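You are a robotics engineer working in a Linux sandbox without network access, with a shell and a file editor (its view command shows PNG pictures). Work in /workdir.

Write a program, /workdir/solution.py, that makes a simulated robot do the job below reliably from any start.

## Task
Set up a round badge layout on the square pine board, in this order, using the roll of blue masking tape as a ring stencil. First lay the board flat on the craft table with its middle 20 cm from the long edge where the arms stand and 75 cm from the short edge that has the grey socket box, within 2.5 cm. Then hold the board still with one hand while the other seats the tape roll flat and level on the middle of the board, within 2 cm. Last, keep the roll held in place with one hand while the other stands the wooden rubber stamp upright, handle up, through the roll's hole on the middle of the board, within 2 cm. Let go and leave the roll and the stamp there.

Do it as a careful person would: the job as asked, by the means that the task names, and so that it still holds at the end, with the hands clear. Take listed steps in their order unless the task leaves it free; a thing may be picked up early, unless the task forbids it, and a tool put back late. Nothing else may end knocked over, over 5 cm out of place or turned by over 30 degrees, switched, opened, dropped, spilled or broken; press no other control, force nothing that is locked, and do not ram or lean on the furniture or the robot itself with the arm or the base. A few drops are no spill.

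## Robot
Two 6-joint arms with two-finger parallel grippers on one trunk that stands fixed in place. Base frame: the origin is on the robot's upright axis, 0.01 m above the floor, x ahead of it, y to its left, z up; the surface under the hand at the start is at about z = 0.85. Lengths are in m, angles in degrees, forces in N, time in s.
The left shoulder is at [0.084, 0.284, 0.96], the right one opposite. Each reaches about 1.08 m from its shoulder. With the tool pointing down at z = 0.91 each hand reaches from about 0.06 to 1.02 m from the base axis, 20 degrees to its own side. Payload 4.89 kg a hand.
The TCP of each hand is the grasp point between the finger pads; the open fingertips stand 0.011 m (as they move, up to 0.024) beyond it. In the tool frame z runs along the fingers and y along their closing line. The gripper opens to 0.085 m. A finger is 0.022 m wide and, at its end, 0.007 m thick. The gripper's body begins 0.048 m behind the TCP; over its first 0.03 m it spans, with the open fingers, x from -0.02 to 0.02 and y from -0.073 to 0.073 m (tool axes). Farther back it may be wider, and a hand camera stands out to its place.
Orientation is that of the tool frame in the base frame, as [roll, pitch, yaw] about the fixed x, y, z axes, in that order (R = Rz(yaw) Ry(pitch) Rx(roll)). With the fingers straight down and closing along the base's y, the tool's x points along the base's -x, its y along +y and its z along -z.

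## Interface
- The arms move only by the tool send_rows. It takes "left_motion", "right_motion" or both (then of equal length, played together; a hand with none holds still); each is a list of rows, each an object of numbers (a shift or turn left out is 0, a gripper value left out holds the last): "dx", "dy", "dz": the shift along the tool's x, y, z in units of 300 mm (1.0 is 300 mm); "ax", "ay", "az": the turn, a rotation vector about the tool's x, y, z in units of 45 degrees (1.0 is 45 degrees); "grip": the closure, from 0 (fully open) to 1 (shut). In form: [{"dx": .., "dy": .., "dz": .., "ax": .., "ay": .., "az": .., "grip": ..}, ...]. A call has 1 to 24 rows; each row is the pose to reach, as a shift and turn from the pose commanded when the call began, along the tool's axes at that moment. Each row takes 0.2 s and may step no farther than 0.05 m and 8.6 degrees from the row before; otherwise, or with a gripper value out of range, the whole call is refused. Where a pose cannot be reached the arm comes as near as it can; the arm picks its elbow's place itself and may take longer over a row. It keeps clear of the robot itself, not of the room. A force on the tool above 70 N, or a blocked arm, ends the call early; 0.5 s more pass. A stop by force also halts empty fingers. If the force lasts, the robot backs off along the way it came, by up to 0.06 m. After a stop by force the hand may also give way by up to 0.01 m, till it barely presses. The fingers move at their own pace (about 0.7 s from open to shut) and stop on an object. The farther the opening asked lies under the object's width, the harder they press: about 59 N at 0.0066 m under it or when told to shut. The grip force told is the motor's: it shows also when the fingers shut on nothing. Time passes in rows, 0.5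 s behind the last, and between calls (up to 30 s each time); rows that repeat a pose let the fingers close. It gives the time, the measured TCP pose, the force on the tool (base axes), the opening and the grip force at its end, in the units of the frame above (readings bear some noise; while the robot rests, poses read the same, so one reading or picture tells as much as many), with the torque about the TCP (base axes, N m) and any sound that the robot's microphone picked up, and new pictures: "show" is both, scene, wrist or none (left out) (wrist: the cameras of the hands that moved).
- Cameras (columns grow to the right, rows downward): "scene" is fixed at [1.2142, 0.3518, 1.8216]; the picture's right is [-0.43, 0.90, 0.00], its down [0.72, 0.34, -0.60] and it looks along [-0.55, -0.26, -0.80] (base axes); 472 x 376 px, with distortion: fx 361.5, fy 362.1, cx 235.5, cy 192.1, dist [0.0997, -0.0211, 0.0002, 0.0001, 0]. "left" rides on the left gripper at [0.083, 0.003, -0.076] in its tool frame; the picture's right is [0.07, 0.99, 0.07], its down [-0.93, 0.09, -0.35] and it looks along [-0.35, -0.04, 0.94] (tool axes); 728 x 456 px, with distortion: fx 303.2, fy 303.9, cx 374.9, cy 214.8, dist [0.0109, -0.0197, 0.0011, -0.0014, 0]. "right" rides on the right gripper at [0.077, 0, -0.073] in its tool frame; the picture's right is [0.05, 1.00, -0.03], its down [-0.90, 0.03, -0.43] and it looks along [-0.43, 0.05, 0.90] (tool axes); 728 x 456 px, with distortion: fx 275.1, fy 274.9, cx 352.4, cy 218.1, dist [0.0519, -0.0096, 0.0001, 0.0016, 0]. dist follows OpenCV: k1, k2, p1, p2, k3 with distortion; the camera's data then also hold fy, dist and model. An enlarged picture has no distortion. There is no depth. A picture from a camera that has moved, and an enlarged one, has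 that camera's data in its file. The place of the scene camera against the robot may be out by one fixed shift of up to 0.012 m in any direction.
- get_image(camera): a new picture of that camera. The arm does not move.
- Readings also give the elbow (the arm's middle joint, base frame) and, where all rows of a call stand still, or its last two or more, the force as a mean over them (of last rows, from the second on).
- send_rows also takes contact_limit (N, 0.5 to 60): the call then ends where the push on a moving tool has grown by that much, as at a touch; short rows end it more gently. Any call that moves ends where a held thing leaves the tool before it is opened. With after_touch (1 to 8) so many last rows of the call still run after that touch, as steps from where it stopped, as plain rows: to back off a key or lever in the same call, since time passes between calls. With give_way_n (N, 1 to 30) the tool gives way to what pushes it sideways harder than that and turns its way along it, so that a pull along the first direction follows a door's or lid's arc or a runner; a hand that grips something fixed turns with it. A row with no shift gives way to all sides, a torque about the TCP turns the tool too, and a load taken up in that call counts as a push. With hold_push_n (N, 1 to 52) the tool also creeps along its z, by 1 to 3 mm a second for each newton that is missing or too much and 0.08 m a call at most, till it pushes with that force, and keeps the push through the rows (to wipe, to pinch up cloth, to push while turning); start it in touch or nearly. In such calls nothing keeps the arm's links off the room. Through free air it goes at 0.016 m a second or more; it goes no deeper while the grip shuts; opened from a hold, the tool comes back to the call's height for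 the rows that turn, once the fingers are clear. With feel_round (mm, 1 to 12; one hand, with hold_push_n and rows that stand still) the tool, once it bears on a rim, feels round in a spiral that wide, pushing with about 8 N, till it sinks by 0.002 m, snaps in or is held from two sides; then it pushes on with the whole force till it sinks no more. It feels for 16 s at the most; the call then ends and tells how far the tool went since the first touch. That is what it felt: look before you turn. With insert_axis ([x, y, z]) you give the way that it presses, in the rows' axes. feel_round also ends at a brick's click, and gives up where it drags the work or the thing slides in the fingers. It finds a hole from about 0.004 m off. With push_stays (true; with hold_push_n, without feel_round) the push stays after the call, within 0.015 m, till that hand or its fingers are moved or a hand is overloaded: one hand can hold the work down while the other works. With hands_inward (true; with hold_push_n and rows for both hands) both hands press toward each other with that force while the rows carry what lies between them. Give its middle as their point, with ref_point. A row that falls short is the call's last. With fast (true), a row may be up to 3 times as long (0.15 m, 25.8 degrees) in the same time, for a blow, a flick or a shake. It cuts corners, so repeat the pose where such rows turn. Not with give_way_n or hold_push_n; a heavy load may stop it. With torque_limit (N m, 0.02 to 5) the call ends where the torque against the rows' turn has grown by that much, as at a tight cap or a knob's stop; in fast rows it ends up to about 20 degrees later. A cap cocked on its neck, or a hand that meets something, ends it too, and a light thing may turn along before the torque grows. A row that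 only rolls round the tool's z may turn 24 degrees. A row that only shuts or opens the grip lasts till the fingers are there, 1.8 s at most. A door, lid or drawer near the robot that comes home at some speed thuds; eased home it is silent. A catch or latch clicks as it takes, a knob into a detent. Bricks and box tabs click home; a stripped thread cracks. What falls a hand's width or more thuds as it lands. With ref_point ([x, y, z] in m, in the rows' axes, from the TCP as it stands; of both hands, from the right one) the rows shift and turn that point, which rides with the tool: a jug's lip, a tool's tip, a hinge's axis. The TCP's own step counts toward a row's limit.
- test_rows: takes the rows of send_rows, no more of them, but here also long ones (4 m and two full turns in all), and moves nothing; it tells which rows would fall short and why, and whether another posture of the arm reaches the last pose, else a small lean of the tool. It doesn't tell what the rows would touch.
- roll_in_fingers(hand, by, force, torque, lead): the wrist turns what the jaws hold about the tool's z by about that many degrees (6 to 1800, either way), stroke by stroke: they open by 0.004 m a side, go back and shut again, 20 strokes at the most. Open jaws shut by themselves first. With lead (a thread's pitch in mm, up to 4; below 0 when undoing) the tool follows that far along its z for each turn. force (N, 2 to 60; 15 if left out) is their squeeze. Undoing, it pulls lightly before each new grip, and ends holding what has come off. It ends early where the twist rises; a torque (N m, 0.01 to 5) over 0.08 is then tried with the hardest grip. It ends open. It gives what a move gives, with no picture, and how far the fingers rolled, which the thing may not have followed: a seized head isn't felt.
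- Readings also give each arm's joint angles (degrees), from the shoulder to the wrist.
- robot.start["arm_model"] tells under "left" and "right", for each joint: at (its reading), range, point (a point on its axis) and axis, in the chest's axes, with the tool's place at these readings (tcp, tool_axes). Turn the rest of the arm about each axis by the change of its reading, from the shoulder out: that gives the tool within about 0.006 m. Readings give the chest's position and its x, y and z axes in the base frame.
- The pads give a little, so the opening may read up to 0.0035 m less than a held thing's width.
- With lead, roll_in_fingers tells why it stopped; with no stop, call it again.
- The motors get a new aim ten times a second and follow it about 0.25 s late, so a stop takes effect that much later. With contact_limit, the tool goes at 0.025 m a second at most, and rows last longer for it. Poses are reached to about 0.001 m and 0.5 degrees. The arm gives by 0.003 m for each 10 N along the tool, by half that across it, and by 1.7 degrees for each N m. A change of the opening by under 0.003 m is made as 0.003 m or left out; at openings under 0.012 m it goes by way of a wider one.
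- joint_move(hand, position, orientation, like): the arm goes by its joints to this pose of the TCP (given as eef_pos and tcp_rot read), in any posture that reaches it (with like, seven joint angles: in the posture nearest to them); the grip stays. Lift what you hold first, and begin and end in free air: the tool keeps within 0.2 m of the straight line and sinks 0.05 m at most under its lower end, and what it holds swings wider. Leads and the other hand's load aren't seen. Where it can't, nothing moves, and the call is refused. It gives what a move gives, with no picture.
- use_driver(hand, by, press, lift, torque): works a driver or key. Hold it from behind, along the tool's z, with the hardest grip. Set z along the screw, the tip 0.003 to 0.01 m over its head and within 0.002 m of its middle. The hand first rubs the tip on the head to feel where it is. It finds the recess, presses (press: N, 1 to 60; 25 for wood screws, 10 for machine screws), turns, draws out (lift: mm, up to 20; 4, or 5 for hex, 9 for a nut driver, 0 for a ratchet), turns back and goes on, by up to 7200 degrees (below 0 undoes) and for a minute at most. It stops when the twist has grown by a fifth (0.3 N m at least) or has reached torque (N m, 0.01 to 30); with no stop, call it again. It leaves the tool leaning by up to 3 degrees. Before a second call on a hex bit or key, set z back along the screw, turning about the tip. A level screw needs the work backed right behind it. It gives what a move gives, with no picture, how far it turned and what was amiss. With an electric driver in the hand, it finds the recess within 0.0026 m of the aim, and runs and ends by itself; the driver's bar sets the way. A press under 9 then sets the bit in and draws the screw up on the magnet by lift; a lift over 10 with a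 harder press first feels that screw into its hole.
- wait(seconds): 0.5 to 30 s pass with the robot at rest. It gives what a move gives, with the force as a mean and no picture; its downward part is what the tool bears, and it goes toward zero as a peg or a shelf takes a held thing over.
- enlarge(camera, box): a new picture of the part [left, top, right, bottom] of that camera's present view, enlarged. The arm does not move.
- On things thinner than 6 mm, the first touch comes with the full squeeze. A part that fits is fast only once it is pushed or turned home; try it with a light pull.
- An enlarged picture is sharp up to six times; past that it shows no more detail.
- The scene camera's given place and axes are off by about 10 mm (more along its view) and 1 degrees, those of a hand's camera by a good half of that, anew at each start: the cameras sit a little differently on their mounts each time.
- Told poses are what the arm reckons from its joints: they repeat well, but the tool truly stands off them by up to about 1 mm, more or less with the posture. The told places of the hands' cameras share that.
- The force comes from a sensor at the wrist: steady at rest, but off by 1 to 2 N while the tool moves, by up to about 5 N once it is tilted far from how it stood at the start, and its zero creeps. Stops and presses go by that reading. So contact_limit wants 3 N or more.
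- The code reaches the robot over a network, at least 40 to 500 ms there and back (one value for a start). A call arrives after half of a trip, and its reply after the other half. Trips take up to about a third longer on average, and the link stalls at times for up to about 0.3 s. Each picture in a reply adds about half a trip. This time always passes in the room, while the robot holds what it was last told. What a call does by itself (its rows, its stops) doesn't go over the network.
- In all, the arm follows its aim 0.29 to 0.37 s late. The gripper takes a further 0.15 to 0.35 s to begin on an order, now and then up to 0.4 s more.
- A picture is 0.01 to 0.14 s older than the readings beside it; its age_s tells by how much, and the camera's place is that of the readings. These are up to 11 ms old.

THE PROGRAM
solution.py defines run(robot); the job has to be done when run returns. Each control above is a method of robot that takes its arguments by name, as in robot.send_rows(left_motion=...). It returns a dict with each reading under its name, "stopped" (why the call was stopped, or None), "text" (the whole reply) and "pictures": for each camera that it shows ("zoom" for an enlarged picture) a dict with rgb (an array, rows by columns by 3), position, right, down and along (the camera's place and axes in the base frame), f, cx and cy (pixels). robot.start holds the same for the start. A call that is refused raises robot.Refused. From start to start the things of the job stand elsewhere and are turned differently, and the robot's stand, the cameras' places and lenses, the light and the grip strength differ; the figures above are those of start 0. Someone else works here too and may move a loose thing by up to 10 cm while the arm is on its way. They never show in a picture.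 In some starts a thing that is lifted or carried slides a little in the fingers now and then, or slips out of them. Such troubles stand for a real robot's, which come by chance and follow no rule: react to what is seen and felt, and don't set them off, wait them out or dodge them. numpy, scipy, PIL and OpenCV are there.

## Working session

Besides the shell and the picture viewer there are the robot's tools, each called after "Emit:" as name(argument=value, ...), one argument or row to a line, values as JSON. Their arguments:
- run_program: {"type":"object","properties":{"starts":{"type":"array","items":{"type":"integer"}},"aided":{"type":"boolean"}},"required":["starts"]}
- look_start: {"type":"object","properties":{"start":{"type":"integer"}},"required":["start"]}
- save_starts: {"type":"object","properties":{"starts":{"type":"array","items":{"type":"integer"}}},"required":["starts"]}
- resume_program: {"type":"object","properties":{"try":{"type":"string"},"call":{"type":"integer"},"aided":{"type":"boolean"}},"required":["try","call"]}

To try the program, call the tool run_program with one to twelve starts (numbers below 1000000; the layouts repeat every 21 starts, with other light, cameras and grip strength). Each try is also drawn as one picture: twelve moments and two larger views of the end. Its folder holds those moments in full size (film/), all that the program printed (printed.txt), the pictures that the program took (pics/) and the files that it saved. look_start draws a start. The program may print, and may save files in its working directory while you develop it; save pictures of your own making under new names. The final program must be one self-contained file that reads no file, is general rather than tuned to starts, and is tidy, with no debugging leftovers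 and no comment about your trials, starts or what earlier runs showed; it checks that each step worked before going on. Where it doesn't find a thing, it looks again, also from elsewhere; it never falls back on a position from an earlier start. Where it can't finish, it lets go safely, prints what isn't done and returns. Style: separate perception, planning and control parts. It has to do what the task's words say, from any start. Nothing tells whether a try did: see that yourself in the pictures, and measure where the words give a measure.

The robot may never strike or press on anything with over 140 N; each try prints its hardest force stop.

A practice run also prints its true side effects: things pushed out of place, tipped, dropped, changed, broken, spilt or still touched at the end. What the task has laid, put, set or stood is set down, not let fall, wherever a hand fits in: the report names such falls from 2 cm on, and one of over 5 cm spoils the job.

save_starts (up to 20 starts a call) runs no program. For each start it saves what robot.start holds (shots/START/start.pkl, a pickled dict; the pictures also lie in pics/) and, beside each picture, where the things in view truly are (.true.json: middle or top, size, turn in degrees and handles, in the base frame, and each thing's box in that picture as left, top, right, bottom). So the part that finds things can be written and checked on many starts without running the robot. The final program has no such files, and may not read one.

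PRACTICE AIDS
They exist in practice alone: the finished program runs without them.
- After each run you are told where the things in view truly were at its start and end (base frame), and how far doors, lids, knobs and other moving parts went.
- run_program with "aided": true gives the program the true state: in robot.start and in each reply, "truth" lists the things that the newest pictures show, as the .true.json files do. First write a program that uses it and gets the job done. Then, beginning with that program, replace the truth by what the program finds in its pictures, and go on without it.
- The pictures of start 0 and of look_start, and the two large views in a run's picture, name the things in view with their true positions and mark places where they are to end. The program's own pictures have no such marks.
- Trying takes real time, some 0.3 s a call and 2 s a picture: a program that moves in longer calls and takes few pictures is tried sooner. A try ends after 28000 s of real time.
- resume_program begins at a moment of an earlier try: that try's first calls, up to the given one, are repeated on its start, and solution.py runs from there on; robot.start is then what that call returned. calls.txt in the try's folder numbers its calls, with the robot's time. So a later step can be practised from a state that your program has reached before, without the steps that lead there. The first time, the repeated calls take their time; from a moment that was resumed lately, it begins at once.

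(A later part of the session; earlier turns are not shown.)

View /workdir/view/a.png

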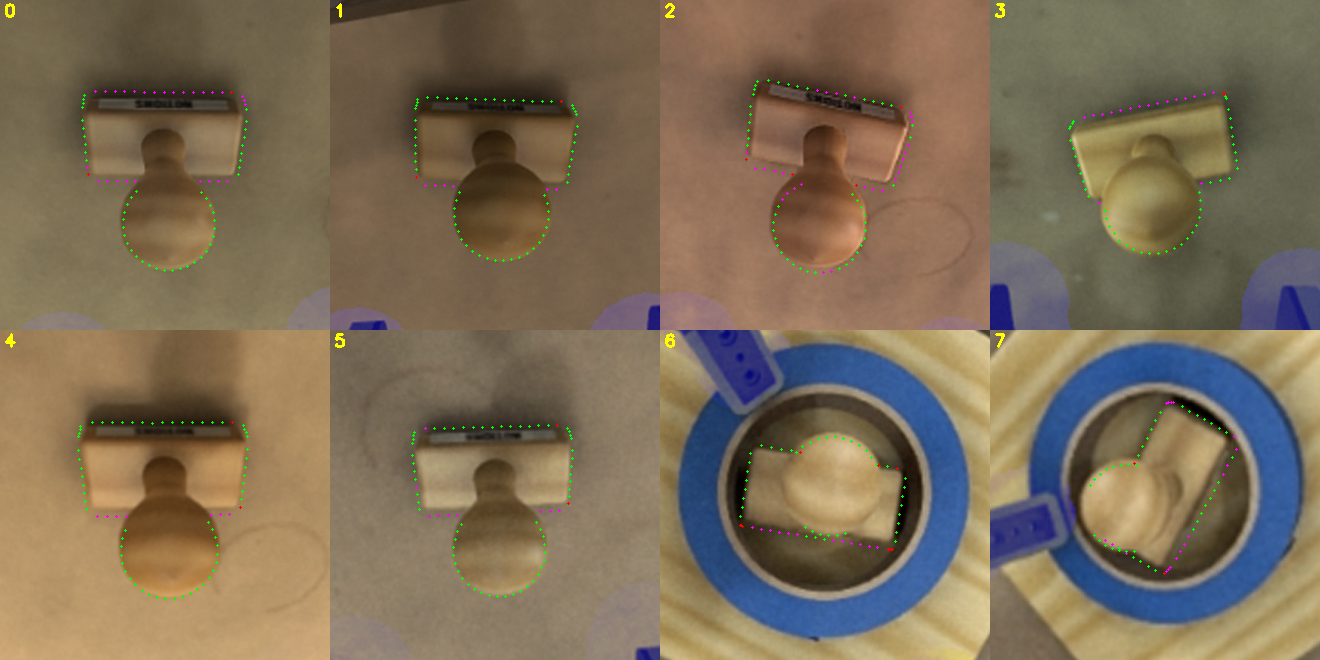

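```bash
cd /workdir && wc -l src/*.py && cat src/a_head.py src/c1_view.py
```

```text
  148 src/a_head.py
  139 src/c1_view.py
  163 src/c2_table.py
  256 src/c3_things.py
   50 src/c4_scene.py
   53 src/p1_arm.py
  105 src/p2_space.py
  121 src/p3_push.py
   78 src/p4_grip.py
   91 src/r1_motion.py
  209 src/r2_job.py
 1413 total
"""Round badge layout: board on its mark, tape roll on the board, stamp in the roll.

The file has four parts: geometry, perception, planning and control.
Lengths are in m and angles in degrees. A hand's pose is [x, y, z, yaw, pitch, roll]
in the base frame. With all three angles zero the fingers point down and the camera is on
the robot's side; a positive pitch leans the hand so that the camera comes on top.
"""
from dataclasses import dataclass, replace
from itertools import combinations, product

import cv2
import numpy as np
from scipy import ndimage
from scipy.optimize import least_squares
from scipy.sparse import csr_matrix
from scipy.sparse.csgraph import dijkstra
from scipy.spatial import cKDTree
from scipy.spatial.distance import cdist
from scipy.spatial.transform import Rotation

HANDS = ("left", "right")
OTHER = {"left": "right", "right": "left"}

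# The task's measures.
FROM_LONG_EDGE, FROM_SHORT_EDGE = 0.20, 0.75
BOARD_TOLERANCE, CENTRE_TOLERANCE = 0.025, 0.02

# Nominal sizes of the things; their scale is measured in the pictures.
BOARD_HALF, BOARD_HEIGHT = 0.095, 0.012
ROLL_OUTER, ROLL_CORE, ROLL_HOLE, ROLL_HEIGHT = 0.056, 0.041, 0.038, 0.025
BLOCK_HALF, BLOCK_HEIGHT = (0.031, 0.016), 0.020
KNOB_RADIUS, KNOB_HEIGHT = 0.015, 0.063

FULL_OPENING, FINGER_HALF_WIDTH, FINGER_THICKNESS = 0.085, 0.011, 0.007

# The part of the room that is mapped, and the map's cells.
WORKSPACE = np.array([[0.40, -0.95], [1.20, 0.95]])
MAP_CELL, MAP_LAYER = 0.005, 0.01
MAP_HEIGHTS = np.arange(0.005, 0.26, MAP_LAYER)


class Trouble(Exception):
    """A step cannot go on as planned."""


# ======================================================================================
# Geometry
# ======================================================================================

def heading(angle):
    """Unit vectors in the plane."""
    angle = np.radians(angle)
    return np.stack([np.cos(angle), np.sin(angle)], -1)


def bearing(vector):
    vector = np.asarray(vector)
    return np.degrees(np.arctan2(vector[..., 1], vector[..., 0]))


def turned(vector, angle):
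    """Plane vectors turned about the upright axis."""
    vector = np.asarray(vector, float)
    return vector[..., :1] * heading(angle) + vector[..., 1:] * heading(np.add(angle, 90))


def wrapped(angle, period=360):
    return (angle + period / 2) % period - period / 2


def length(vector):
    return np.linalg.norm(vector, axis=-1)


def unit(vector):
    return vector / np.maximum(length(vector), 1e-12)[..., None]


def at_height(xy, z):
    xy = np.asarray(xy, float)
    return np.concatenate([xy, np.broadcast_to(z, xy.shape[:-1])[..., None]], -1)


def make_pose(xy, z, yaw=0.0, pitch=0.0, roll=0.0):
    return np.array([xy[0], xy[1], z, yaw, pitch, roll], float)


def raised(pose, by):
    return pose + [0, 0, by, 0, 0, 0]


FINGERS_DOWN = np.diag([-1.0, 1.0, -1.0])


def tool_axes(pose):
    """The tool's axes, as columns, for one pose or a list of poses."""
    angles = np.asarray(pose)[..., 3:]
    return Rotation.from_euler("ZYX", angles, degrees=True).as_matrix() @ FINGERS_DOWN


def pose_from_reading(reading, hand):
    axes = Rotation.from_euler("xyz", reading[f"{hand}_tcp_rot"], degrees=True).as_matrix()
    angles = Rotation.from_matrix(axes @ FINGERS_DOWN).as_euler("ZYX", degrees=True)
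    return np.r_[reading[f"{hand}_eef_pos"], angles]


def fingertip_reach(opening):
    """How far the fingertips stand beyond the TCP; they swing on an arc as they close."""
    return np.sqrt(0.057 ** 2 - (opening / 2 - 0.006) ** 2) - 0.0329


def fingertips_at(points, angles, opening):
    """Poses with these angles whose fingertips are centred on the points and reach down to them."""
    poses = np.c_[points, angles]
    axes = tool_axes(poses)
    poses[:, :3] -= fingertip_reach(opening) * axes[:, :, 2]
    poses[:, 2] += np.abs(axes[:, 2, :2]) @ [FINGER_HALF_WIDTH, opening / 2 + FINGER_THICKNESS]
    return poses


def finger_balls(opening):
    """Balls [x, y, z, radius] in the tool frame that cover the fingers and the palm."""
    tip, y = fingertip_reach(opening), opening / 2
    one = [[x, y + 0.005, tip - back, 0.0075]
           for x in (-0.005, 0.005) for back in (0.007, 0.018, 0.03)]
    one += [[0, y + 0.016, tip - 0.048, 0.018], [0, y / 2 + 0.032, -0.06, 0.02],
            [0, y / 2 + 0.008, -0.055, 0.02], [0, 0.05, -0.088, 0.02]]
    return np.vstack([one, np.multiply(one, [1, -1, 1, 1]), [0, 0, -0.07, 0.024]])


# Balls in the tool frame round the gripper's barrel, its cable box and the camera.
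BARREL_BALLS = np.array(
    [[0, 0, -z, 0.043] for z in (0.115, 0.15, 0.185, 0.22, 0.26)]
    + [[-0.04, 0, -0.095, 0.025], [-0.04, 0, -0.12, 0.025],
       [0.085, 0, -0.088, 0.029], [0.055, 0, -0.11, 0.016]])
BARREL_RIM = np.array([[*(0.028 * heading(angle)), -0.078, 0.01] for angle in range(-75, 76, 30)])


def between(poses, step, turn=6.0):
    """Poses along straight lines through the given ones, without the first."""
    path = []
    for start, end in zip(poses[:-1], poses[1:]):
        change = end - start
        count = int(np.ceil(max(length(change[:3]) / step, np.abs(change[3:]).sum() / turn, 1)))
        path.append(start + np.arange(1, count + 1)[:, None] / count * change)
    return np.vstack(path)


# ======================================================================================
# Perception
# ======================================================================================

class View:
    """One picture of a hand camera and the means to project into it."""

    def __init__(self, picture, hand, pose, opening):
        self.hand, self.pose, self.opening = hand, pose, opening
        self.rgb = np.ascontiguousarray(picture["rgb"], np.uint8)
        self.told_place = np.array(picture["position"], float)
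        axes = np.array([picture["right"], picture["down"], picture["along"]], float).T
        self.told_axes = Rotation.from_matrix(axes).as_matrix()
        self.place, self.axes = self.told_place, self.told_axes
        self.focal = np.array([picture["f"], picture.get("fy", picture["f"])], float)
        self.centre = np.array([picture["cx"], picture["cy"]], float)
        self.dist = np.array(picture.get("dist", np.zeros(5)), float)
        self.hidden = np.zeros(self.rgb.shape[:2], np.uint8)
        balls = np.vstack([finger_balls(opening), BARREL_RIM])
        self.hide(pose[:3] + balls[:, :3] @ tool_axes(pose).T, balls[:, 3] + 0.007)
        # Brightness, yellowness and redness, as logarithms: light shifts them evenly.
        red, green, blue = cv2.split(np.log(cv2.GaussianBlur(self.rgb + np.float32(6), (0, 0), 0.7)))
        self.tones = cv2.merge([(red + 2 * green + blue) / 4, (red + green) / 2 - blue, red - green])
        self.paper = None

    def balance(self, paper):
        """Make the tones zero on the paper that covers the table."""
        self.paper = paper
        self.tones -= paper

    def correct(self, mount):
        """Apply a correction of the mount: a shift and a turn in the camera's own axes."""
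        self.place = self.told_place + self.told_axes @ mount[:3]
        self.axes = self.told_axes @ Rotation.from_rotvec(mount[3:]).as_matrix()

    def hide(self, centres, radii):
        """Leave out the parts of the picture that these balls cover."""
        for centre, radius in zip(centres, radii):
            sight = unit(centre - self.place)
            if sight @ self.axes[:, 2] > 0.35:
                side = unit(np.cross(sight, self.axes[:, 0]))
                rim = centre + radius * heading(np.arange(0, 360, 20)) @ [side, np.cross(sight, side)]
                cv2.fillPoly(self.hidden, [self.project(rim)[0].astype(np.int32)], 1)

    def project(self, points):
        """Pixels of the points, and whether each is in sight."""
        local = ((points - self.place) @ self.axes).astype(np.float32)
        depth = np.maximum(local[..., 2], 1e-3)
        x, y = local[..., 0] / depth, local[..., 1] / depth
        k1, k2, p1, p2, k3 = self.dist.tolist()
        r2 = np.minimum(x * x + y * y, 2.6)
        radial = 1 + r2 * (k1 + r2 * (k2 + r2 * k3)) + 2 * (p1 * y + p2 * x)
        pixels = np.stack([x * radial + p2 * r2, y * radial + p1 * r2], -1)
        pixels = pixels * self.focal.astype(np.float32) + self.centre.astype(np.float32)
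        rows, columns = self.hidden.shape
        column = np.clip(pixels[..., 0], 0, columns - 1).astype(int)
        row = np.clip(pixels[..., 1], 0, rows - 1).astype(int)
        inside = (r2 < 2.5) & (column > 0) & (column < columns - 2) & (row > 0) & (row < rows - 2)
        return pixels, inside & (self.hidden[row, column] == 0)

    def sample(self, points, image=None):
        """The tones, or another image of this view, at the points; and which are in sight."""
        image = self.tones if image is None else image
        pixels, seen = self.project(points)
        grid = np.resize(pixels, (seen.size // 1024 + 1, 1024, 2))
        values = cv2.remap(image, grid, None, cv2.INTER_LINEAR, borderMode=cv2.BORDER_REPLICATE)
        values = values.reshape(-1, *image.shape[2:])[:seen.size]
        return values.reshape(seen.shape + image.shape[2:]), seen

    def sight_lines(self, pixels):
        """Unit vectors through the pixels, in the camera's axes."""
        flat = ((np.asarray(pixels, float) - self.centre) / self.focal).reshape(-1, 1, 2)
        flat = cv2.undistortPointsIter(flat, np.eye(3), self.dist, None, None,
                                       (cv2.TERM_CRITERIA_COUNT, 20, 0))
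        return unit(at_height(flat[:, 0], 1))


def matched_sight_lines(views):
    """Features that two pictures share: the pictures' numbers and the two sight lines."""
    sift, features = cv2.SIFT_create(1500, contrastThreshold=0.012), []
    for view in views:
        grey = cv2.createCLAHE(2.0, (6, 4)).apply(cv2.cvtColor(view.rgb, cv2.COLOR_RGB2GRAY))
        points, marks = sift.detectAndCompute(grey, 1 - view.hidden)
        features.append((view.sight_lines([point.pt for point in points]),
                         np.sqrt(marks / marks.sum(1, keepdims=True))))
    numbers, lines = [], []
    for i, j in combinations(range(len(views)), 2):
        for best, second in cv2.BFMatcher().knnMatch(features[i][1], features[j][1], k=2):
            if best.distance < 0.75 * second.distance:
                numbers.append((i, j))
                lines.append((features[i][0][best.queryIdx], features[j][0][best.trainIdx]))
    return np.array(numbers), np.array(lines)


def calibrate_mount(views):
    """The mount correction that makes matched sight lines meet, and where they meet."""
    numbers, lines = matched_sight_lines(views)
    usual = np.r_[[0.005] * 3, [0.01] * 3]

    def rays(mount):
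        for view in views:
            view.correct(mount)
        axes = np.array([view.axes for view in views])[numbers]
        return (np.array([view.place for view in views])[numbers],
                np.einsum("mkij,mkj->mki", axes, lines))

    def misses(mount):
        origin, ray = rays(mount)
        normal = np.cross((origin[:, 1] - origin[:, 0])[:, None], ray)
        return views[0].focal[0] * (normal[:, 0] * ray[:, 1]).sum(1) / length(length(normal))

    mount = np.zeros(6)
    for gate, scale in ((15, 3.0), (4, 0.8), (1.5, 0.4)):
        keep = np.abs(misses(mount)) < gate
        mount = least_squares(lambda m: np.r_[misses(m)[keep], 0.3 * scale * m / usual], mount,
                              loss="cauchy", f_scale=scale, x_scale=usual).x
    origin, ray = rays(mount)
    normal = np.cross(ray[:, 0], ray[:, 1])
    far = (np.cross(origin[:, 1] - origin[:, 0], ray[:, 1]) * normal).sum(1) / length(normal) ** 2
    good = (np.abs(misses(mount)) < 1) & (length(normal) > 0.2) & (far > 0)
    return mount, (origin[:, 0] + far[:, None] * ray[:, 0])[good]


class Camera:
    """A hand's camera, calibrated from a series of its own views."""

    def __init__(self, views):
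        self.views = views
        self.mount, self.features = calibrate_mount(views)
        axes = tool_axes(views[0].pose)
        self.eye = (views[0].place - views[0].pose[:3]) @ axes
        # The middle of that part of the picture which the fingers leave free.
        self.sight = views[0].axes @ unit(np.array([0, -0.12, 1])) @ axes

    def adjust(self, view):
        view.correct(self.mount)
        view.balance(np.median([each.paper for each in self.views], 0))
```

```bash
cd /workdir && cat src/c2_table.py src/c3_things.py
```

```text
def plane_grid(low, high, cell):
    return np.stack(np.meshgrid(np.arange(low[0], high[0], cell),
                                np.arange(low[1], high[1], cell), indexing="ij"), -1)


def balance_on(views, points):
    """Balance the views of one camera, given points that mostly lie on the table's paper."""
    samples = [tones[seen] for tones, seen in (view.sample(points) for view in views)]
    for view, own in zip(views, samples):
        view.balance(np.median(own if len(own) > 30 else np.vstack(samples), 0))


def mosaic(views, grid, z):
    """The median tones on a level plane, zero where no view shows it."""
    layers, sights = [], []
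    for view in views:
        tones, seen = view.sample(at_height(grid, z))
        seen &= length(grid - view.place[:2]) < 1.5 * (view.place[2] - z)
        layers.append(np.where(seen[..., None], tones, np.inf))
        sights.append(seen)
    layers, count = np.sort(layers, 0), np.sum(sights, 0)[None, ..., None]
    middle = sum(np.take_along_axis(layers, index // 2, 0) for index in (count - 1, count)) / 2
    return np.where(count > 0, middle, 0)[0].astype(np.float32), count[0, ..., 0] > 0


@dataclass
class Table:
    """The top, from the corner between the near long edge and the short edge on the right."""
    corner: np.ndarray
    yaw: float
    z: float

    def local(self, xy):
        """Distances from the long edge and from the short edge."""
        return turned(xy - self.corner, -self.yaw)

    def place(self, local):
        return self.corner + turned(local, self.yaw)


def table_from_edges(views, z, cell=0.003):
    """The two edges at which the paper ends and the greyer floor begins, or None."""
    grid = plane_grid(*WORKSPACE, cell)
    tones, seen = mosaic(views, grid, z)
    slope = np.stack(np.gradient(cv2.GaussianBlur(np.clip(tones[..., 1], -0.2, 0), (0, 0), 1)), -1)
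    edge = (length(slope) > 0.008) & ndimage.binary_erosion(seen, iterations=4)

    def strongest_line(angle, among):
        offset = grid[among] @ heading(angle)
        votes = np.bincount(np.round((offset + 2) / 0.001).astype(int),
                            slope[among] @ heading(angle), 4000)
        votes = ndimage.gaussian_filter1d(votes, 2.5)
        return votes.max(), votes.argmax() * 0.001 - 2

    yaw = max(np.arange(-20, 20, 0.1), key=lambda angle: strongest_line(angle, edge)[0])
    long_votes, long_edge = strongest_line(yaw, edge)
    depth = grid @ heading(yaw) - long_edge
    short_votes, short_edge = strongest_line(yaw + 90, edge & (depth > 0) & (depth < 0.28))
    if long_votes < 2 or short_votes < 0.5:
        return None
    return Table(turned([long_edge, short_edge], yaw), yaw, z)


def find_table(views, features):
    """The top's height from the features on it, then its edges."""
    levels = np.arange(0.78, 0.94, 0.0005)
    z = levels[np.exp(-0.5 * ((features[:, 2] - levels[:, None]) / 0.002) ** 2).sum(1).argmax()]
    under_hands = np.array([view.pose[:2] for view in views])
    middle = plane_grid(np.percentile(under_hands, [45, 0], 0).diagonal(), under_hands.max(0), 0.01)
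    for hand in HANDS:
        balance_on([view for view in views if view.hand == hand], at_height(middle, z))
    table = table_from_edges(views, z)
    if table is None:
        return None
    # A camera in front of the table takes the table's side for more of the top.
    overhead = [view for view in views if table.local(view.place[:2])[0] > 0]
    return (table_from_edges(overhead, z) if overhead else None) or table


def shows_socket_box(views, table):
    """Whether something grey of a socket box's width stands on the table's short edge."""
    band = table.place(plane_grid((0.02, 0.008), (0.6, 0.024), 0.004))
    grey = (mosaic(views, band, table.z)[0][..., 1] < -0.1).mean(1) > 0.7
    return ndimage.binary_erosion(grey, np.ones(15)).any()


def disc(width):
    return cv2.getStructuringElement(cv2.MORPH_ELLIPSE, (width, width))


def unlike_paper(view):
    """The pixels that show something else than the paper, in light or shade."""
    tones = cv2.GaussianBlur(view.tones, (0, 0), 1.0)
    # The light's colour drifts over the table: compare with the paper nearby.
    likely = (np.abs(tones) < (0.85, 0.13, 0.06)).all(-1) & (tones[..., 1] < 0.06)
    weight = cv2.blur(likely.astype(np.float32), (71, 71))[..., None]
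    nearby = cv2.blur(tones * likely[..., None], (71, 71)) / (weight + 0.05)
    _, yellow, red = cv2.split(tones - nearby)
    glare = cv2.dilate(view.rgb.max(2), disc(5)) > 250
    tinted = (yellow < -0.06) | (yellow > 0.18) | (np.abs(red) > np.where(glare, 0.2, 0.065))
    odd = (tinted | (tones[..., 0] < -0.85)).astype(np.uint8)
    odd = cv2.morphologyEx(odd, cv2.MORPH_OPEN, np.ones((3, 3)))
    return cv2.dilate(cv2.morphologyEx(odd, cv2.MORPH_CLOSE, disc(11)), np.ones((3, 3)))


class Silhouettes:
    """What one view shows of the table's plane: paper or board, something else, or nothing."""
    low, high = WORKSPACE[0], WORKSPACE[1] + 0.25
    UNSEEN, CLEAR, EXPLAINED, UNEXPLAINED = range(4)

    def __init__(self, view, table, board):
        grid = plane_grid(self.low, self.high, MAP_CELL / 2)
        points = at_height(grid, table.z)
        odd, seen = view.sample(points, unlike_paper(view))
        wood = length(grid - board.xy) < board.radius + 0.02
        wood[wood] = board.coloured(view.sample(points[wood])[0]) & (distance_to(board, points[wood]) < 0.012)
        seen &= ((table.local(grid) > 0.004) & (table.local(grid) < (0.75, 1.75))).all(-1)
        self.marks = np.uint8(seen * np.where((odd == 0) | wood, self.CLEAR, self.UNEXPLAINED))
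        self.nadir, self.height = (view.place[:2] - self.low) / MAP_CELL, view.place[2] - table.z

    def _casting(self, height):
        spread = self.height / max(self.height - height, 1e-3)
        return 2 * np.c_[spread * np.eye(2), (1 - spread) * self.nadir[::-1]]

    def behind(self, shape, height):
        """The marks that lie behind the map's cells at this height."""
        return cv2.warpAffine(self.marks, self._casting(height), shape[::-1],
                              flags=cv2.INTER_NEAREST | cv2.WARP_INVERSE_MAP)

    def explain(self, solid, height):
        cast = cv2.warpAffine(cv2.dilate(np.uint8(solid), disc(5)), self._casting(height),
                              self.marks.shape[::-1])
        self.marks[(cast > 0) & (self.marks == self.UNEXPLAINED)] = self.EXPLAINED


def height_map(views, table, board):
    """How high something stands on each cell of the map, built up layer by layer.

    A cell is solid if hardly any view sees the paper through it and if it, or a cell near it,
    accounts for parts of the silhouettes that nothing lower accounts for. With strong evidence
    it needs nothing under it, since the paper shows through clear bottles.
    """
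    over_table = (table.local(plane_grid(*WORKSPACE, MAP_CELL)) > 0).all(-1)
    silhouettes = [Silhouettes(view, table, board) for view in views]
    layers, heights = [], np.zeros(over_table.shape)
    for height in MAP_HEIGHTS:
        marks = np.array([each.behind(over_table.shape, height) for each in silhouettes])
        sights, clear = (marks != Silhouettes.UNSEEN).sum(0), (marks == Silhouettes.CLEAR).sum(0)
        below = layers[-1] if layers else np.zeros_like(over_table)
        hull = over_table & (clear <= 0.18 * sights) & ((sights >= 3) | below)
        fresh = np.float32(hull & (marks == Silhouettes.UNEXPLAINED))
        witnesses = np.sum([cv2.boxFilter(each, -1, (17, 17), normalize=False) > 2.5 for each in fresh], 0)
        rooted = hull & ndimage.binary_dilation(below)
        free_standing = ndimage.binary_opening(fresh.sum(0) >= 2, np.ones((2, 2))) & (witnesses >= 3)
        sure = free_standing | (rooted & (witnesses >= np.minimum((sights - 1) / 4, 2)))
        layers.append(ndimage.binary_dilation(sure, iterations=10, mask=rooted))
        heights[layers[-1]] = height + MAP_LAYER / 2
        if len(layers) > 3:
            for each in silhouettes:
                each.explain(layers[-4], height - 3 * MAP_LAYER)
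    return heights


def circle(radius, z, count=48):
    """Points of a level circle and its tangents, anticlockwise from above."""
    angles = np.arange(count) * 360 / count
    return at_height(radius * heading(angles), z), at_height(heading(angles + 90), 0)


def segment(start, end, count):
    points = np.linspace(start, end, count + 2)[1:-1]
    return points, np.broadcast_to(unit(np.subtract(end, start)), points.shape)


def joined(curves):
    return tuple(np.vstack(part) for part in zip(*curves))


@dataclass
class Thing:
    """A thing's pose. Each kind tells how it differs from its ground and how it is outlined."""
    foot: np.ndarray
    axes: np.ndarray
    scale: float = 1.0
    support: float = 0.0

    # A step in the tones counts as an edge where its weighted length is over 1.
    edge_weights = np.float32([16, 25, 30])
    least_in_sight, least_support = 0.6, 0.6

    @staticmethod
    def coloured(tones):
        return (tones[..., 1] > -0.08) & (tones[..., 0] > -0.9) & (np.abs(tones[..., 2]) < 0.35)

    @classmethod
    def standing(cls, xy, z, yaw, scale=1.0):
        return cls(at_height(xy, z), Rotation.from_euler("z", yaw, degrees=True).as_matrix(), scale)

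    @property
    def xy(self):
        return self.foot[:2]

    @property
    def yaw(self):
        return bearing(self.axes[:2, 0])

    def world(self, local):
        return self.foot + self.scale * np.asarray(local) @ self.axes.T

    def contour(self, view):
        """Points of the outline in this view and their outward normals, across the sight."""
        points, tangents = self.outline((view.place - self.foot) @ self.axes / self.scale)
        points = self.world(points)
        return points, unit(np.cross(points - view.place, tangents @ self.axes.T))


class Board(Thing):
    name = "board"
    least_in_sight, least_support = 0.78, 0.8
    yaws, radius = np.arange(0, 90, 2.5), BOARD_HALF * 2 ** 0.5
    corners = radius * heading(np.arange(45, 450, 90))

    @staticmethod
    def slices(xy):
        return [(BOARD_HEIGHT, np.abs(xy).max(-1) < BOARD_HALF)]

    def outline(self, eye):
        corners = at_height(self.corners, BOARD_HEIGHT)
        return joined(segment(start, end, 20) for start, end in zip(corners, corners[1:]))

    @staticmethod
    def own_distance(local):
        return box_distance(local, (BOARD_HALF, BOARD_HALF), BOARD_HEIGHT)


class Roll(Thing):
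    name = "tape roll"
    edge_weights = np.float32([0, 6, 0])
    least_in_sight = 0.45
    yaws, radius = [0], ROLL_OUTER
    balls = np.c_[circle(ROLL_OUTER - 0.011, ROLL_HEIGHT / 2, 16)[0], np.full(16, 0.013)]

    @staticmethod
    def coloured(tones):
        return tones[..., 1] < -0.4

    @staticmethod
    def slices(xy):
        return [(ROLL_HEIGHT, (length(xy) > ROLL_CORE) & (length(xy) < ROLL_OUTER))]

    def outline(self, eye):
        outer, tangents = circle(ROLL_OUTER, ROLL_HEIGHT)
        outer[outer[:, :2] @ eye[:2] > ROLL_OUTER ** 2, 2] = 0
        return joined([(outer, tangents), (circle(ROLL_CORE, ROLL_HEIGHT)[0], -tangents)])

    @staticmethod
    def own_distance(local):
        off_wall = length(local[..., :2]) - (ROLL_OUTER + ROLL_HOLE) / 2
        section = np.stack([off_wall, np.zeros_like(off_wall), local[..., 2]], -1)
        return box_distance(section, ((ROLL_OUTER - ROLL_HOLE) / 2, 1), ROLL_HEIGHT)


class Stamp(Thing):
    name = "stamp"
    yaws, radius = np.arange(0, 180, 7.5), np.hypot(*BLOCK_HALF)
    knob = np.array([0, 0, KNOB_HEIGHT])
    balls = np.array([[x, y, 0.011, 0.011] for x in (-0.022, 0, 0.022) for y in (-0.007, 0.007)])

    @staticmethod
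    def slices(xy):
        return [(0.7 * BLOCK_HEIGHT, (np.abs(xy) < np.add(BLOCK_HALF, 0.001)).all(-1)),
                (KNOB_HEIGHT, length(xy) < KNOB_RADIUS)]

    def outline(self, eye):
        half = np.array([*BLOCK_HALF, BLOCK_HEIGHT / 2 - 0.002])
        middle = np.array([0, 0, BLOCK_HEIGHT / 2 + 0.001])
        faces = np.vstack([np.eye(3), -np.eye(3)])
        shown = faces @ (eye - middle) > np.tile(half, 2)
        edges = []
        for front, back in product(faces[shown], faces[~shown]):
            along = np.cross(front, back) * half
            if along.any():
                edge = middle + (front + back) * half
                edges.append(segment(edge - along, edge + along, int(length(along) / 0.002)))
        block, block_tangents = joined(edges)
        sight = unit(self.knob - eye)
        side = unit(np.cross(sight, [1, 0.1, 0]))
        frame = np.array([side, np.cross(side, sight), sight])
        knob, knob_tangents = (part @ frame for part in circle(KNOB_RADIUS, 0, 36))
        points = np.vstack([block, knob + self.knob])
        tangents = np.vstack([block_tangents, knob_tangents])
        # Keep the points beside which the eye looks past the stamp.
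        beside = points + 0.003 * unit(np.cross(points - eye, tangents))
        ray = beside[:, None] + np.arange(-0.08, 0.08, 0.004)[:, None] * unit(beside - eye)[:, None]
        free = self.own_distance(ray).min(1) > 0
        return points[free], tangents[free]

    @classmethod
    def own_distance(cls, local):
        girth = np.interp(local[..., 2], [0, 0.001, 0.038, KNOB_HEIGHT, KNOB_HEIGHT + 0.001],
                          [-1, 0.009, 0.007, KNOB_RADIUS, -1])
        return np.minimum.reduce([box_distance(local, BLOCK_HALF, BLOCK_HEIGHT),
                                  length(local[..., :2]) - girth,
                                  length(local - cls.knob) - KNOB_RADIUS])


def box_distance(local, half, height):
    """The signed distance from a box that stands on the origin."""
    beyond = np.abs(local - [0, 0, height / 2]) - [*half, height / 2]
    return length(np.maximum(beyond, 0)) + np.minimum(beyond.max(-1), 0)


def distance_to(thing, points):
    return thing.scale * thing.own_distance((points - thing.foot) @ thing.axes / thing.scale)


def edge_directions(image):
    """Per pixel the direction of its edge as a doubled angle, with the edge's squared step."""
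    down, across = (np.atleast_3d(slope) for slope in np.gradient(image, axis=(0, 1)))
    return np.stack([down * down - across * across, 2 * down * across]).sum(-1)


def plane_evidence(kind, views, grid, z):
    """On a level plane: the views' mean edge directions, and how often it has the kind's colour."""
    edges = np.zeros((2,) + grid.shape[:2], np.float32)
    colour, count = np.zeros((2,) + grid.shape[:2], np.float32)
    for view in views:
        tones, seen = view.sample(at_height(grid, z))
        seen &= length(grid - view.place[:2]) < (1.2 if len(views) > 1 else 3) * (view.place[2] - z)
        seen = cv2.erode(seen.astype(np.uint8), np.ones((3, 3)))
        found = edge_directions(cv2.GaussianBlur(tones, (0, 0), 0.8) * kind.edge_weights)
        edges += seen * found / (np.hypot(*found) + 0.12)
        colour += seen * kind.coloured(tones)
        count += seen
    return edges / np.maximum(count, max(1, len(views) / 6)), (colour + 0.01) / (count + 0.01)


def likely_places(kind, views, low, high, z, cell=0.002):
    """The few poses in a region at which the pictures show most of the thing's outline."""
    grid = plane_grid(low, high, cell)
    reach = cell * np.ceil(kind.radius / cell + 3)
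    patch = plane_grid((-reach, -reach), (reach + cell / 2,) * 2, cell)
    evidence = [plane_evidence(kind, views, grid, z + height) for height, _ in kind.slices(patch)]
    scores = np.ones((len(kind.yaws),) + grid.shape[:2], np.float32)

    def matched(image, kernel):
        return cv2.filter2D(image, -1, kernel, borderType=cv2.BORDER_CONSTANT)

    for score, yaw in zip(scores, kind.yaws):
        for (edges, colour), (_, shape) in zip(evidence, kind.slices(turned(patch, -yaw))):
            shape = cv2.GaussianBlur(shape.astype(np.float32), (0, 0), 1)
            border = edge_directions(shape)
            outlined = sum(map(matched, edges, border)) / np.hypot(*border).sum()
            score *= np.maximum(outlined, 0) * (matched(colour, shape) / shape.sum()) ** 2
    best = scores.max(0)
    peaks = np.argwhere((best == ndimage.maximum_filter(best, 11)) & (best > 0.5 * best.max()))
    peaks = sorted(map(tuple, peaks), key=lambda peak: -best[peak])[:4]
    return [kind.standing(grid[peak], z, kind.yaws[scores.argmax(0)[peak]]) for peak in peaks]


def measure_edges(thing, view, reach):
    """For the outline's points in sight: the offset of the best edge nearby and its step."""
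    points, normals = thing.contour(view)
    pixel = length(thing.foot - view.place) / view.focal[0]
    blur = max(reach / 6, 0.7 * pixel)
    offsets = np.arange(-reach - 2 * blur, reach + 2.25 * blur, blur / 2)
    along = unit(np.cross(normals, points - view.place))
    strip = (points[:, None, None] + offsets[:, None, None] * normals[:, None, None]
             + np.arange(-3, 4)[:, None] * blur * along[:, None, None])
    tones, seen = view.sample(strip)
    seen = seen.all((1, 2))
    tones = tones[seen] * thing.edge_weights * 2.5 * np.hypot(1, 1.3 * pixel / blur)
    slope = 2 * ndimage.gaussian_filter1d(tones.mean(2), 2, axis=1, order=1, mode="nearest")
    drift = ndimage.gaussian_filter1d(tones[:, :, -1] - tones[:, :, 0], 2, axis=1) / 6
    step = length(slope) - 1.5 * length(drift)
    peak = (step * np.exp(-0.5 * (offsets / reach) ** 2))[:, 4:-4].argmax(1) + 4
    before, top, after = (step[np.arange(len(peak)), peak + shift] for shift in (-1, 0, 1))
    fine = np.clip((after - before) / np.maximum(4 * top - 2 * before - 2 * after, 1e-9), -1, 1)
    return points[seen], normals[seen], offsets[peak] + fine * blur / 2, top


def share_in_sight(thing, view):
    points, normals = thing.contour(view)
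    return view.project(points + 0.004 * normals)[1].mean()


def fit_outline(thing, view):
    """Shift, turn and scale the thing on its ground till its outline lies on the edges."""
    for reach in (0.006, 0.005, 0.004, 0.004):
        points, normals, offsets, steps = measure_edges(thing, view, reach)
        if len(points) < 15:
            return replace(thing, support=0.0)
        arms = points - thing.foot
        slopes = np.c_[normals[:, :2], np.cross(arms, normals)[:, 2], (arms * normals).sum(1)]
        trust = np.clip(steps - 0.3, 0, 1)
        stiffness = np.diag([0.01, 0.01, 1e-5, 0.005])
        pull = stiffness @ [0, 0, 0, 1 - thing.scale]
        change = np.zeros(4)
        for spread in np.geomspace(reach, 0.0008, 6):
            weighted = slopes.T * trust / (1 + ((offsets - slopes @ change) / spread) ** 2)
            change = np.linalg.solve(weighted @ slopes + stiffness, weighted @ offsets + pull)
        on_edge = (np.abs(offsets - slopes @ change) < 0.002) & (steps > 0.6)
        thing = replace(thing, foot=thing.foot + [*change[:2], 0], scale=thing.scale * (1 + change[3]),
                        axes=Rotation.from_rotvec([0, 0, change[2]]).as_matrix() @ thing.axes,
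                        support=on_edge.mean())
    return thing if abs(thing.scale - 1) < 0.12 else replace(thing, support=0.0)


def find_thing(kind, views, low, high, z):
    """The thing of this kind that stands at height z in the region, or None."""
    for guess in likely_places(kind, views, low, high, z):
        clear = [view for view in views if share_in_sight(guess, view) > kind.least_in_sight]
        clear.sort(key=lambda view: length(view.place[:2] - guess.xy))
        fits = sorted((fit_outline(guess, view) for view in clear[:3]), key=lambda fit: fit.support)
        if fits and fits[len(fits) // 2].support > kind.least_support:
            return fits[-1]
    return None
```

```bash
cd /workdir && cat src/c4_scene.py src/p1_arm.py src/p2_space.py
```

```text
class Scene:
    """What is known of the work place: the table, the job's things and the clutter."""

    def __init__(self, table, things, heights):
        self.table, self.things = table, things
        self.mark = table.place([FROM_LONG_EDGE, FROM_SHORT_EDGE])
        cells, clutter = plane_grid(*WORKSPACE, MAP_CELL), heights > 0
        for thing in things.values():
            own = distance_to(thing, at_height(cells, table.z + 0.005)) < 0.012
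            clutter &= ~ndimage.binary_fill_holes(own)
        patches, _ = ndimage.label(clutter, np.ones((3, 3)))
        clutter &= (np.bincount(patches.ravel()) >= 10)[patches]
        self.clutter_outlines = cells[clutter & ~ndimage.binary_erosion(clutter)]
        # Thin tops, such as nozzles, stand somewhat higher than the silhouettes tell.
        solid = np.arange(MAP_HEIGHTS[0], 0.4, MAP_LAYER) < 1.05 * (heights * clutter)[..., None]
        self.field = ndimage.distance_transform_edt(~solid, (MAP_CELL, MAP_CELL, MAP_LAYER))

    def clutter_distance(self, points):
        origin = at_height(WORKSPACE[0], self.table.z + MAP_HEIGHTS[0])
        index = (points - origin) / (MAP_CELL, MAP_CELL, MAP_LAYER)
        return ndimage.map_coordinates(self.field, np.moveaxis(index, -1, 0), order=1, mode="nearest")

    @property
    def board_middle(self):
        return self.things[Board].world([0, 0, BOARD_HEIGHT])

    def ground(self, xy):
        """The height of the table or the board under these points."""
        on_board = distance_to(self.things[Board], at_height(xy, self.table.z + 0.005)) < 0
        return np.where(on_board, self.board_middle[2], self.table.z)

    def update(self, kind, views, within):
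        """Look for the thing round its last known place; whether it was found."""
        last, found = self.things[kind], []
        low, high = last.xy - within - kind.radius, last.xy + within + kind.radius
        grounds = [self.table.z] if kind is Board else np.unique(self.ground(plane_grid(low, high, 0.02)))
        for z in grounds:
            thing = find_thing(kind, views, low, high, z)
            if thing and (kind is Board or self.ground(thing.xy) == z):
                found.append(thing)
        if found:
            self.things[kind] = max(found, key=lambda thing: thing.support)
        return bool(found)

    def contradicts(self, kind, view):
        """Whether the view shows that the thing is no longer where it was."""
        _, _, offsets, steps = measure_edges(self.things[kind], view, 0.007)
        return len(steps) > 12 and ((np.abs(offsets) < 0.006) & (steps > 0.6)).mean() < 0.6


# ======================================================================================
# Planning
# ======================================================================================

LINK_RADIUS = 0.046


class ArmModel:
    """Reach and shape of one arm, in the elbow-up posture in which it works."""

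    def __init__(self, start, hand):
        model = start["arm_model"][hand]
        point, axis = np.array(model["point"]), np.array(model["axis"])
        self.base = point[0] + start["chest position"]
        self.upper = length(np.cross(point[3] - point[1], axis[1]))
        self.fore = length(np.cross(point[4] - point[3], axis[1]))
        self.aside = (point[5] - point[0]) @ axis[1]
        self.wrist = abs((point[6] - point[5]) @ axis[5])
        self.tool = abs((model["tcp"] - point[5]) @ axis[6])

    def _chain(self, poses):
        axes = tool_axes(poses)
        top = poses[:, :3] - self.tool * axes[:, :, 2]
        out = top[:, :2] - self.base[:2]
        swing = bearing(out) - np.degrees(np.arcsin(np.clip(self.aside / length(out), -1, 1)))
        across = at_height(heading(swing + 90), 0)
        link = unit(np.cross(axes[:, :, 2], across))
        wrist = top - self.wrist * link - self.aside * across
        return axes, top, swing, across, link, wrist

    def slack(self, poses):
        """How far each pose lies inside the arm's reach; 10 degrees of roll count as 1 cm."""
        axes, _, swing, _, link, wrist = self._chain(poses)
        roll = np.degrees(np.arctan2((link * axes[:, :, 1]).sum(1), -(link * axes[:, :, 0]).sum(1)))
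        roll = swing - poses[:, 3] + wrapped(roll - swing + poses[:, 3])
        stretch = length(wrist - self.base)
        return np.minimum.reduce([self.upper + self.fore - 0.006 - stretch, stretch - 0.25,
                                  (170 - np.abs(roll)) / 1000])

    def links(self, poses):
        """Centres (pose, ball, 3) of balls round the wrist and the forearm."""
        _, top, _, across, link, wrist = self._chain(poses)
        stretch = np.minimum(length(wrist - self.base), self.upper + self.fore)[:, None]
        outward = unit(wrist - self.base)
        along = (stretch ** 2 + self.upper ** 2 - self.fore ** 2) / (2 * stretch)
        rise = np.sqrt(np.maximum(self.upper ** 2 - along ** 2, 0))
        elbow = self.base + along * outward + rise * np.cross(outward, across)
        centres = [top - part * self.wrist * link for part in (0.4, 0.8, 1.2)]
        centres += [wrist + part * self.aside * across for part in (0.7, 0.4, 0.1, -0.15)]
        centres += [wrist + part * (elbow - wrist) for part in (0.12, 0.24, 0.36, 0.5)]
        return np.stack(centres, 1)


NO_LOAD = np.zeros((0, 4))
PARKED = {"left": make_pose((0.52, 0.44), 1.19), "right": make_pose((0.52, -0.44), 1.19)}

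# Costs: one is what an extra push is worth, TOUCH_COST what a touch by mistake is.
TOUCH_COST = 10.0


@dataclass
class Hand:
    """One hand as it is, or as it would be: its pose, its opening and balls round its load."""
    name: str
    arm: ArmModel
    pose: np.ndarray
    opening: float
    load: np.ndarray

    def balls(self, poses):
        poses = np.atleast_2d(poses)
        own = np.vstack([finger_balls(self.opening), BARREL_BALLS, self.load])
        centres = poses[:, None, :3] + own[:, :3] @ tool_axes(poses).transpose(0, 2, 1)
        links = self.arm.links(poses)
        return np.hstack([centres, links]), np.r_[own[:, 3], np.full(links.shape[1], LINK_RADIUS)]

    def parked(self):
        return replace(self, pose=PARKED[self.name], load=NO_LOAD)


def crowding(gaps, wanted):
    """Zero where all gaps are as wide as wanted, one at a touch and more for an overlap."""
    return np.maximum(1 - (gaps / wanted).min(-1), 0) ** 2


def pose_cost(scene, hand, other, poses, handled=()):
    """The cost of each pose for coming near things, the other hand or the end of the reach."""
    poses = np.atleast_2d(poses)
    centres, radii = hand.balls(poses)
    wanted = 0.014 + 0.45 * radii
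    cost = crowding(scene.clutter_distance(centres) - radii, wanted)
    for kind in {Roll, Stamp} - set(handled):
        cost += crowding(distance_to(scene.things[kind], centres) - radii, wanted)
    bulky = radii > (0.019 if Table in handled else 0)
    above = centres[..., 2] - scene.ground(centres[..., :2]) - radii
    cost += crowding(above[:, bulky], wanted[bulky])
    (other_centres,), other_radii = other.balls(other.pose)
    near = (length(centres[:, ::4, None] - other_centres[::4]) < 0.3).any((1, 2))
    apart = (cdist(centres[near].reshape(-1, 3), other_centres) - 1.2 * other_radii).min(1)
    cost[near] += crowding(apart.reshape(-1, len(radii)) - radii, wanted)
    cost += 2 * crowding(hand.arm.slack(poses)[:, None], 0.012)
    return TOUCH_COST * cost


def effort(start, poses):
    """The way from one pose to others; 360 degrees count as 0.5 m."""
    return length((poses - start)[..., :3]) + length((poses - start)[..., 3:]) / 720


def plan_route(scene, hand, other, goal, handled=()):
    """Poses between which straight moves take the hand to the goal, clear of everything."""
    random, parts = np.random.default_rng(0), np.linspace(0, 1, 13)[1:, None]

    def cheapest(routes):
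        legs = routes[:, :-1, None] + parts * np.diff(routes, axis=1)[:, :, None]
        costs = pose_cost(scene, hand, other, legs.reshape(-1, 6), handled).reshape(legs.shape[:3])
        ways = effort(routes[:, :-1], routes[:, 1:])
        total = costs.max((1, 2)) + (ways * (1 + 10 * costs.mean(2))).sum(1)
        return routes[total.argmin()], costs[total.argmin()].max()

    straight = np.array([hand.pose, hand.pose, (hand.pose + goal) / 2, goal, goal])
    routes = [straight]
    for rise, back in product(np.arange(0, 0.3, 0.04), (0, 0.07, 0.15, 0.25)):
        routes.append(straight.copy())
        routes[-1][1:4, 2] = straight[:, 2].max() + rise
        routes[-1][2, 0] -= back
    route, worst = cheapest(np.array(routes))
    unavoidable = pose_cost(scene, hand, other, straight[[0, -1]], handled).max()
    for spread in np.geomspace(1.5, 0.1, 30):
        if worst < 0.2:
            break
        routes = np.repeat([route], 30, 0)
        routes[1:, 1:4] += (spread * random.normal(size=(29, 3, 6)) * [0.07, 0.07, 0.05, 25, 8, 0]
                            * (random.random((29, 3, 1)) < 0.6))
        route, worst = cheapest(routes)
    if worst > max(TOUCH_COST, 1.3 * unavoidable):
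        raise Trouble(f"the {hand.name} hand has no free way")
    return route


def plan_look(scene, hand, other, camera, point, distance, tried):
    """A pose for a free view down on the point, other than from the places already tried."""
    angles = np.array(list(product(range(-180, 181, 15), range(-10, 41, 10), (-20, -10, 0, 10, 20))))
    poses = np.c_[np.zeros(angles.shape), angles]
    axes = tool_axes(poses)
    sights = axes @ camera.sight
    eyes = point - distance * sights
    poses[:, :3] = eyes - axes @ camera.eye
    along = np.linspace(0.03, distance - 0.09, 6)[:, None]
    beam = np.c_[camera.eye + along * camera.sight, 0.2 * along]
    cost = (pose_cost(scene, hand, other, poses) + 6 * length(sights[:, :2]) ** 2
            + 0.1 * pose_cost(scene, replace(hand, load=beam), other, poses, (Roll, Stamp))
            + effort(hand.pose, poses))
    for eye in tried:
        cost += 3 * np.exp(-(length(eyes - eye) / 0.07) ** 2)
    return poses[cost.argmin()]
```

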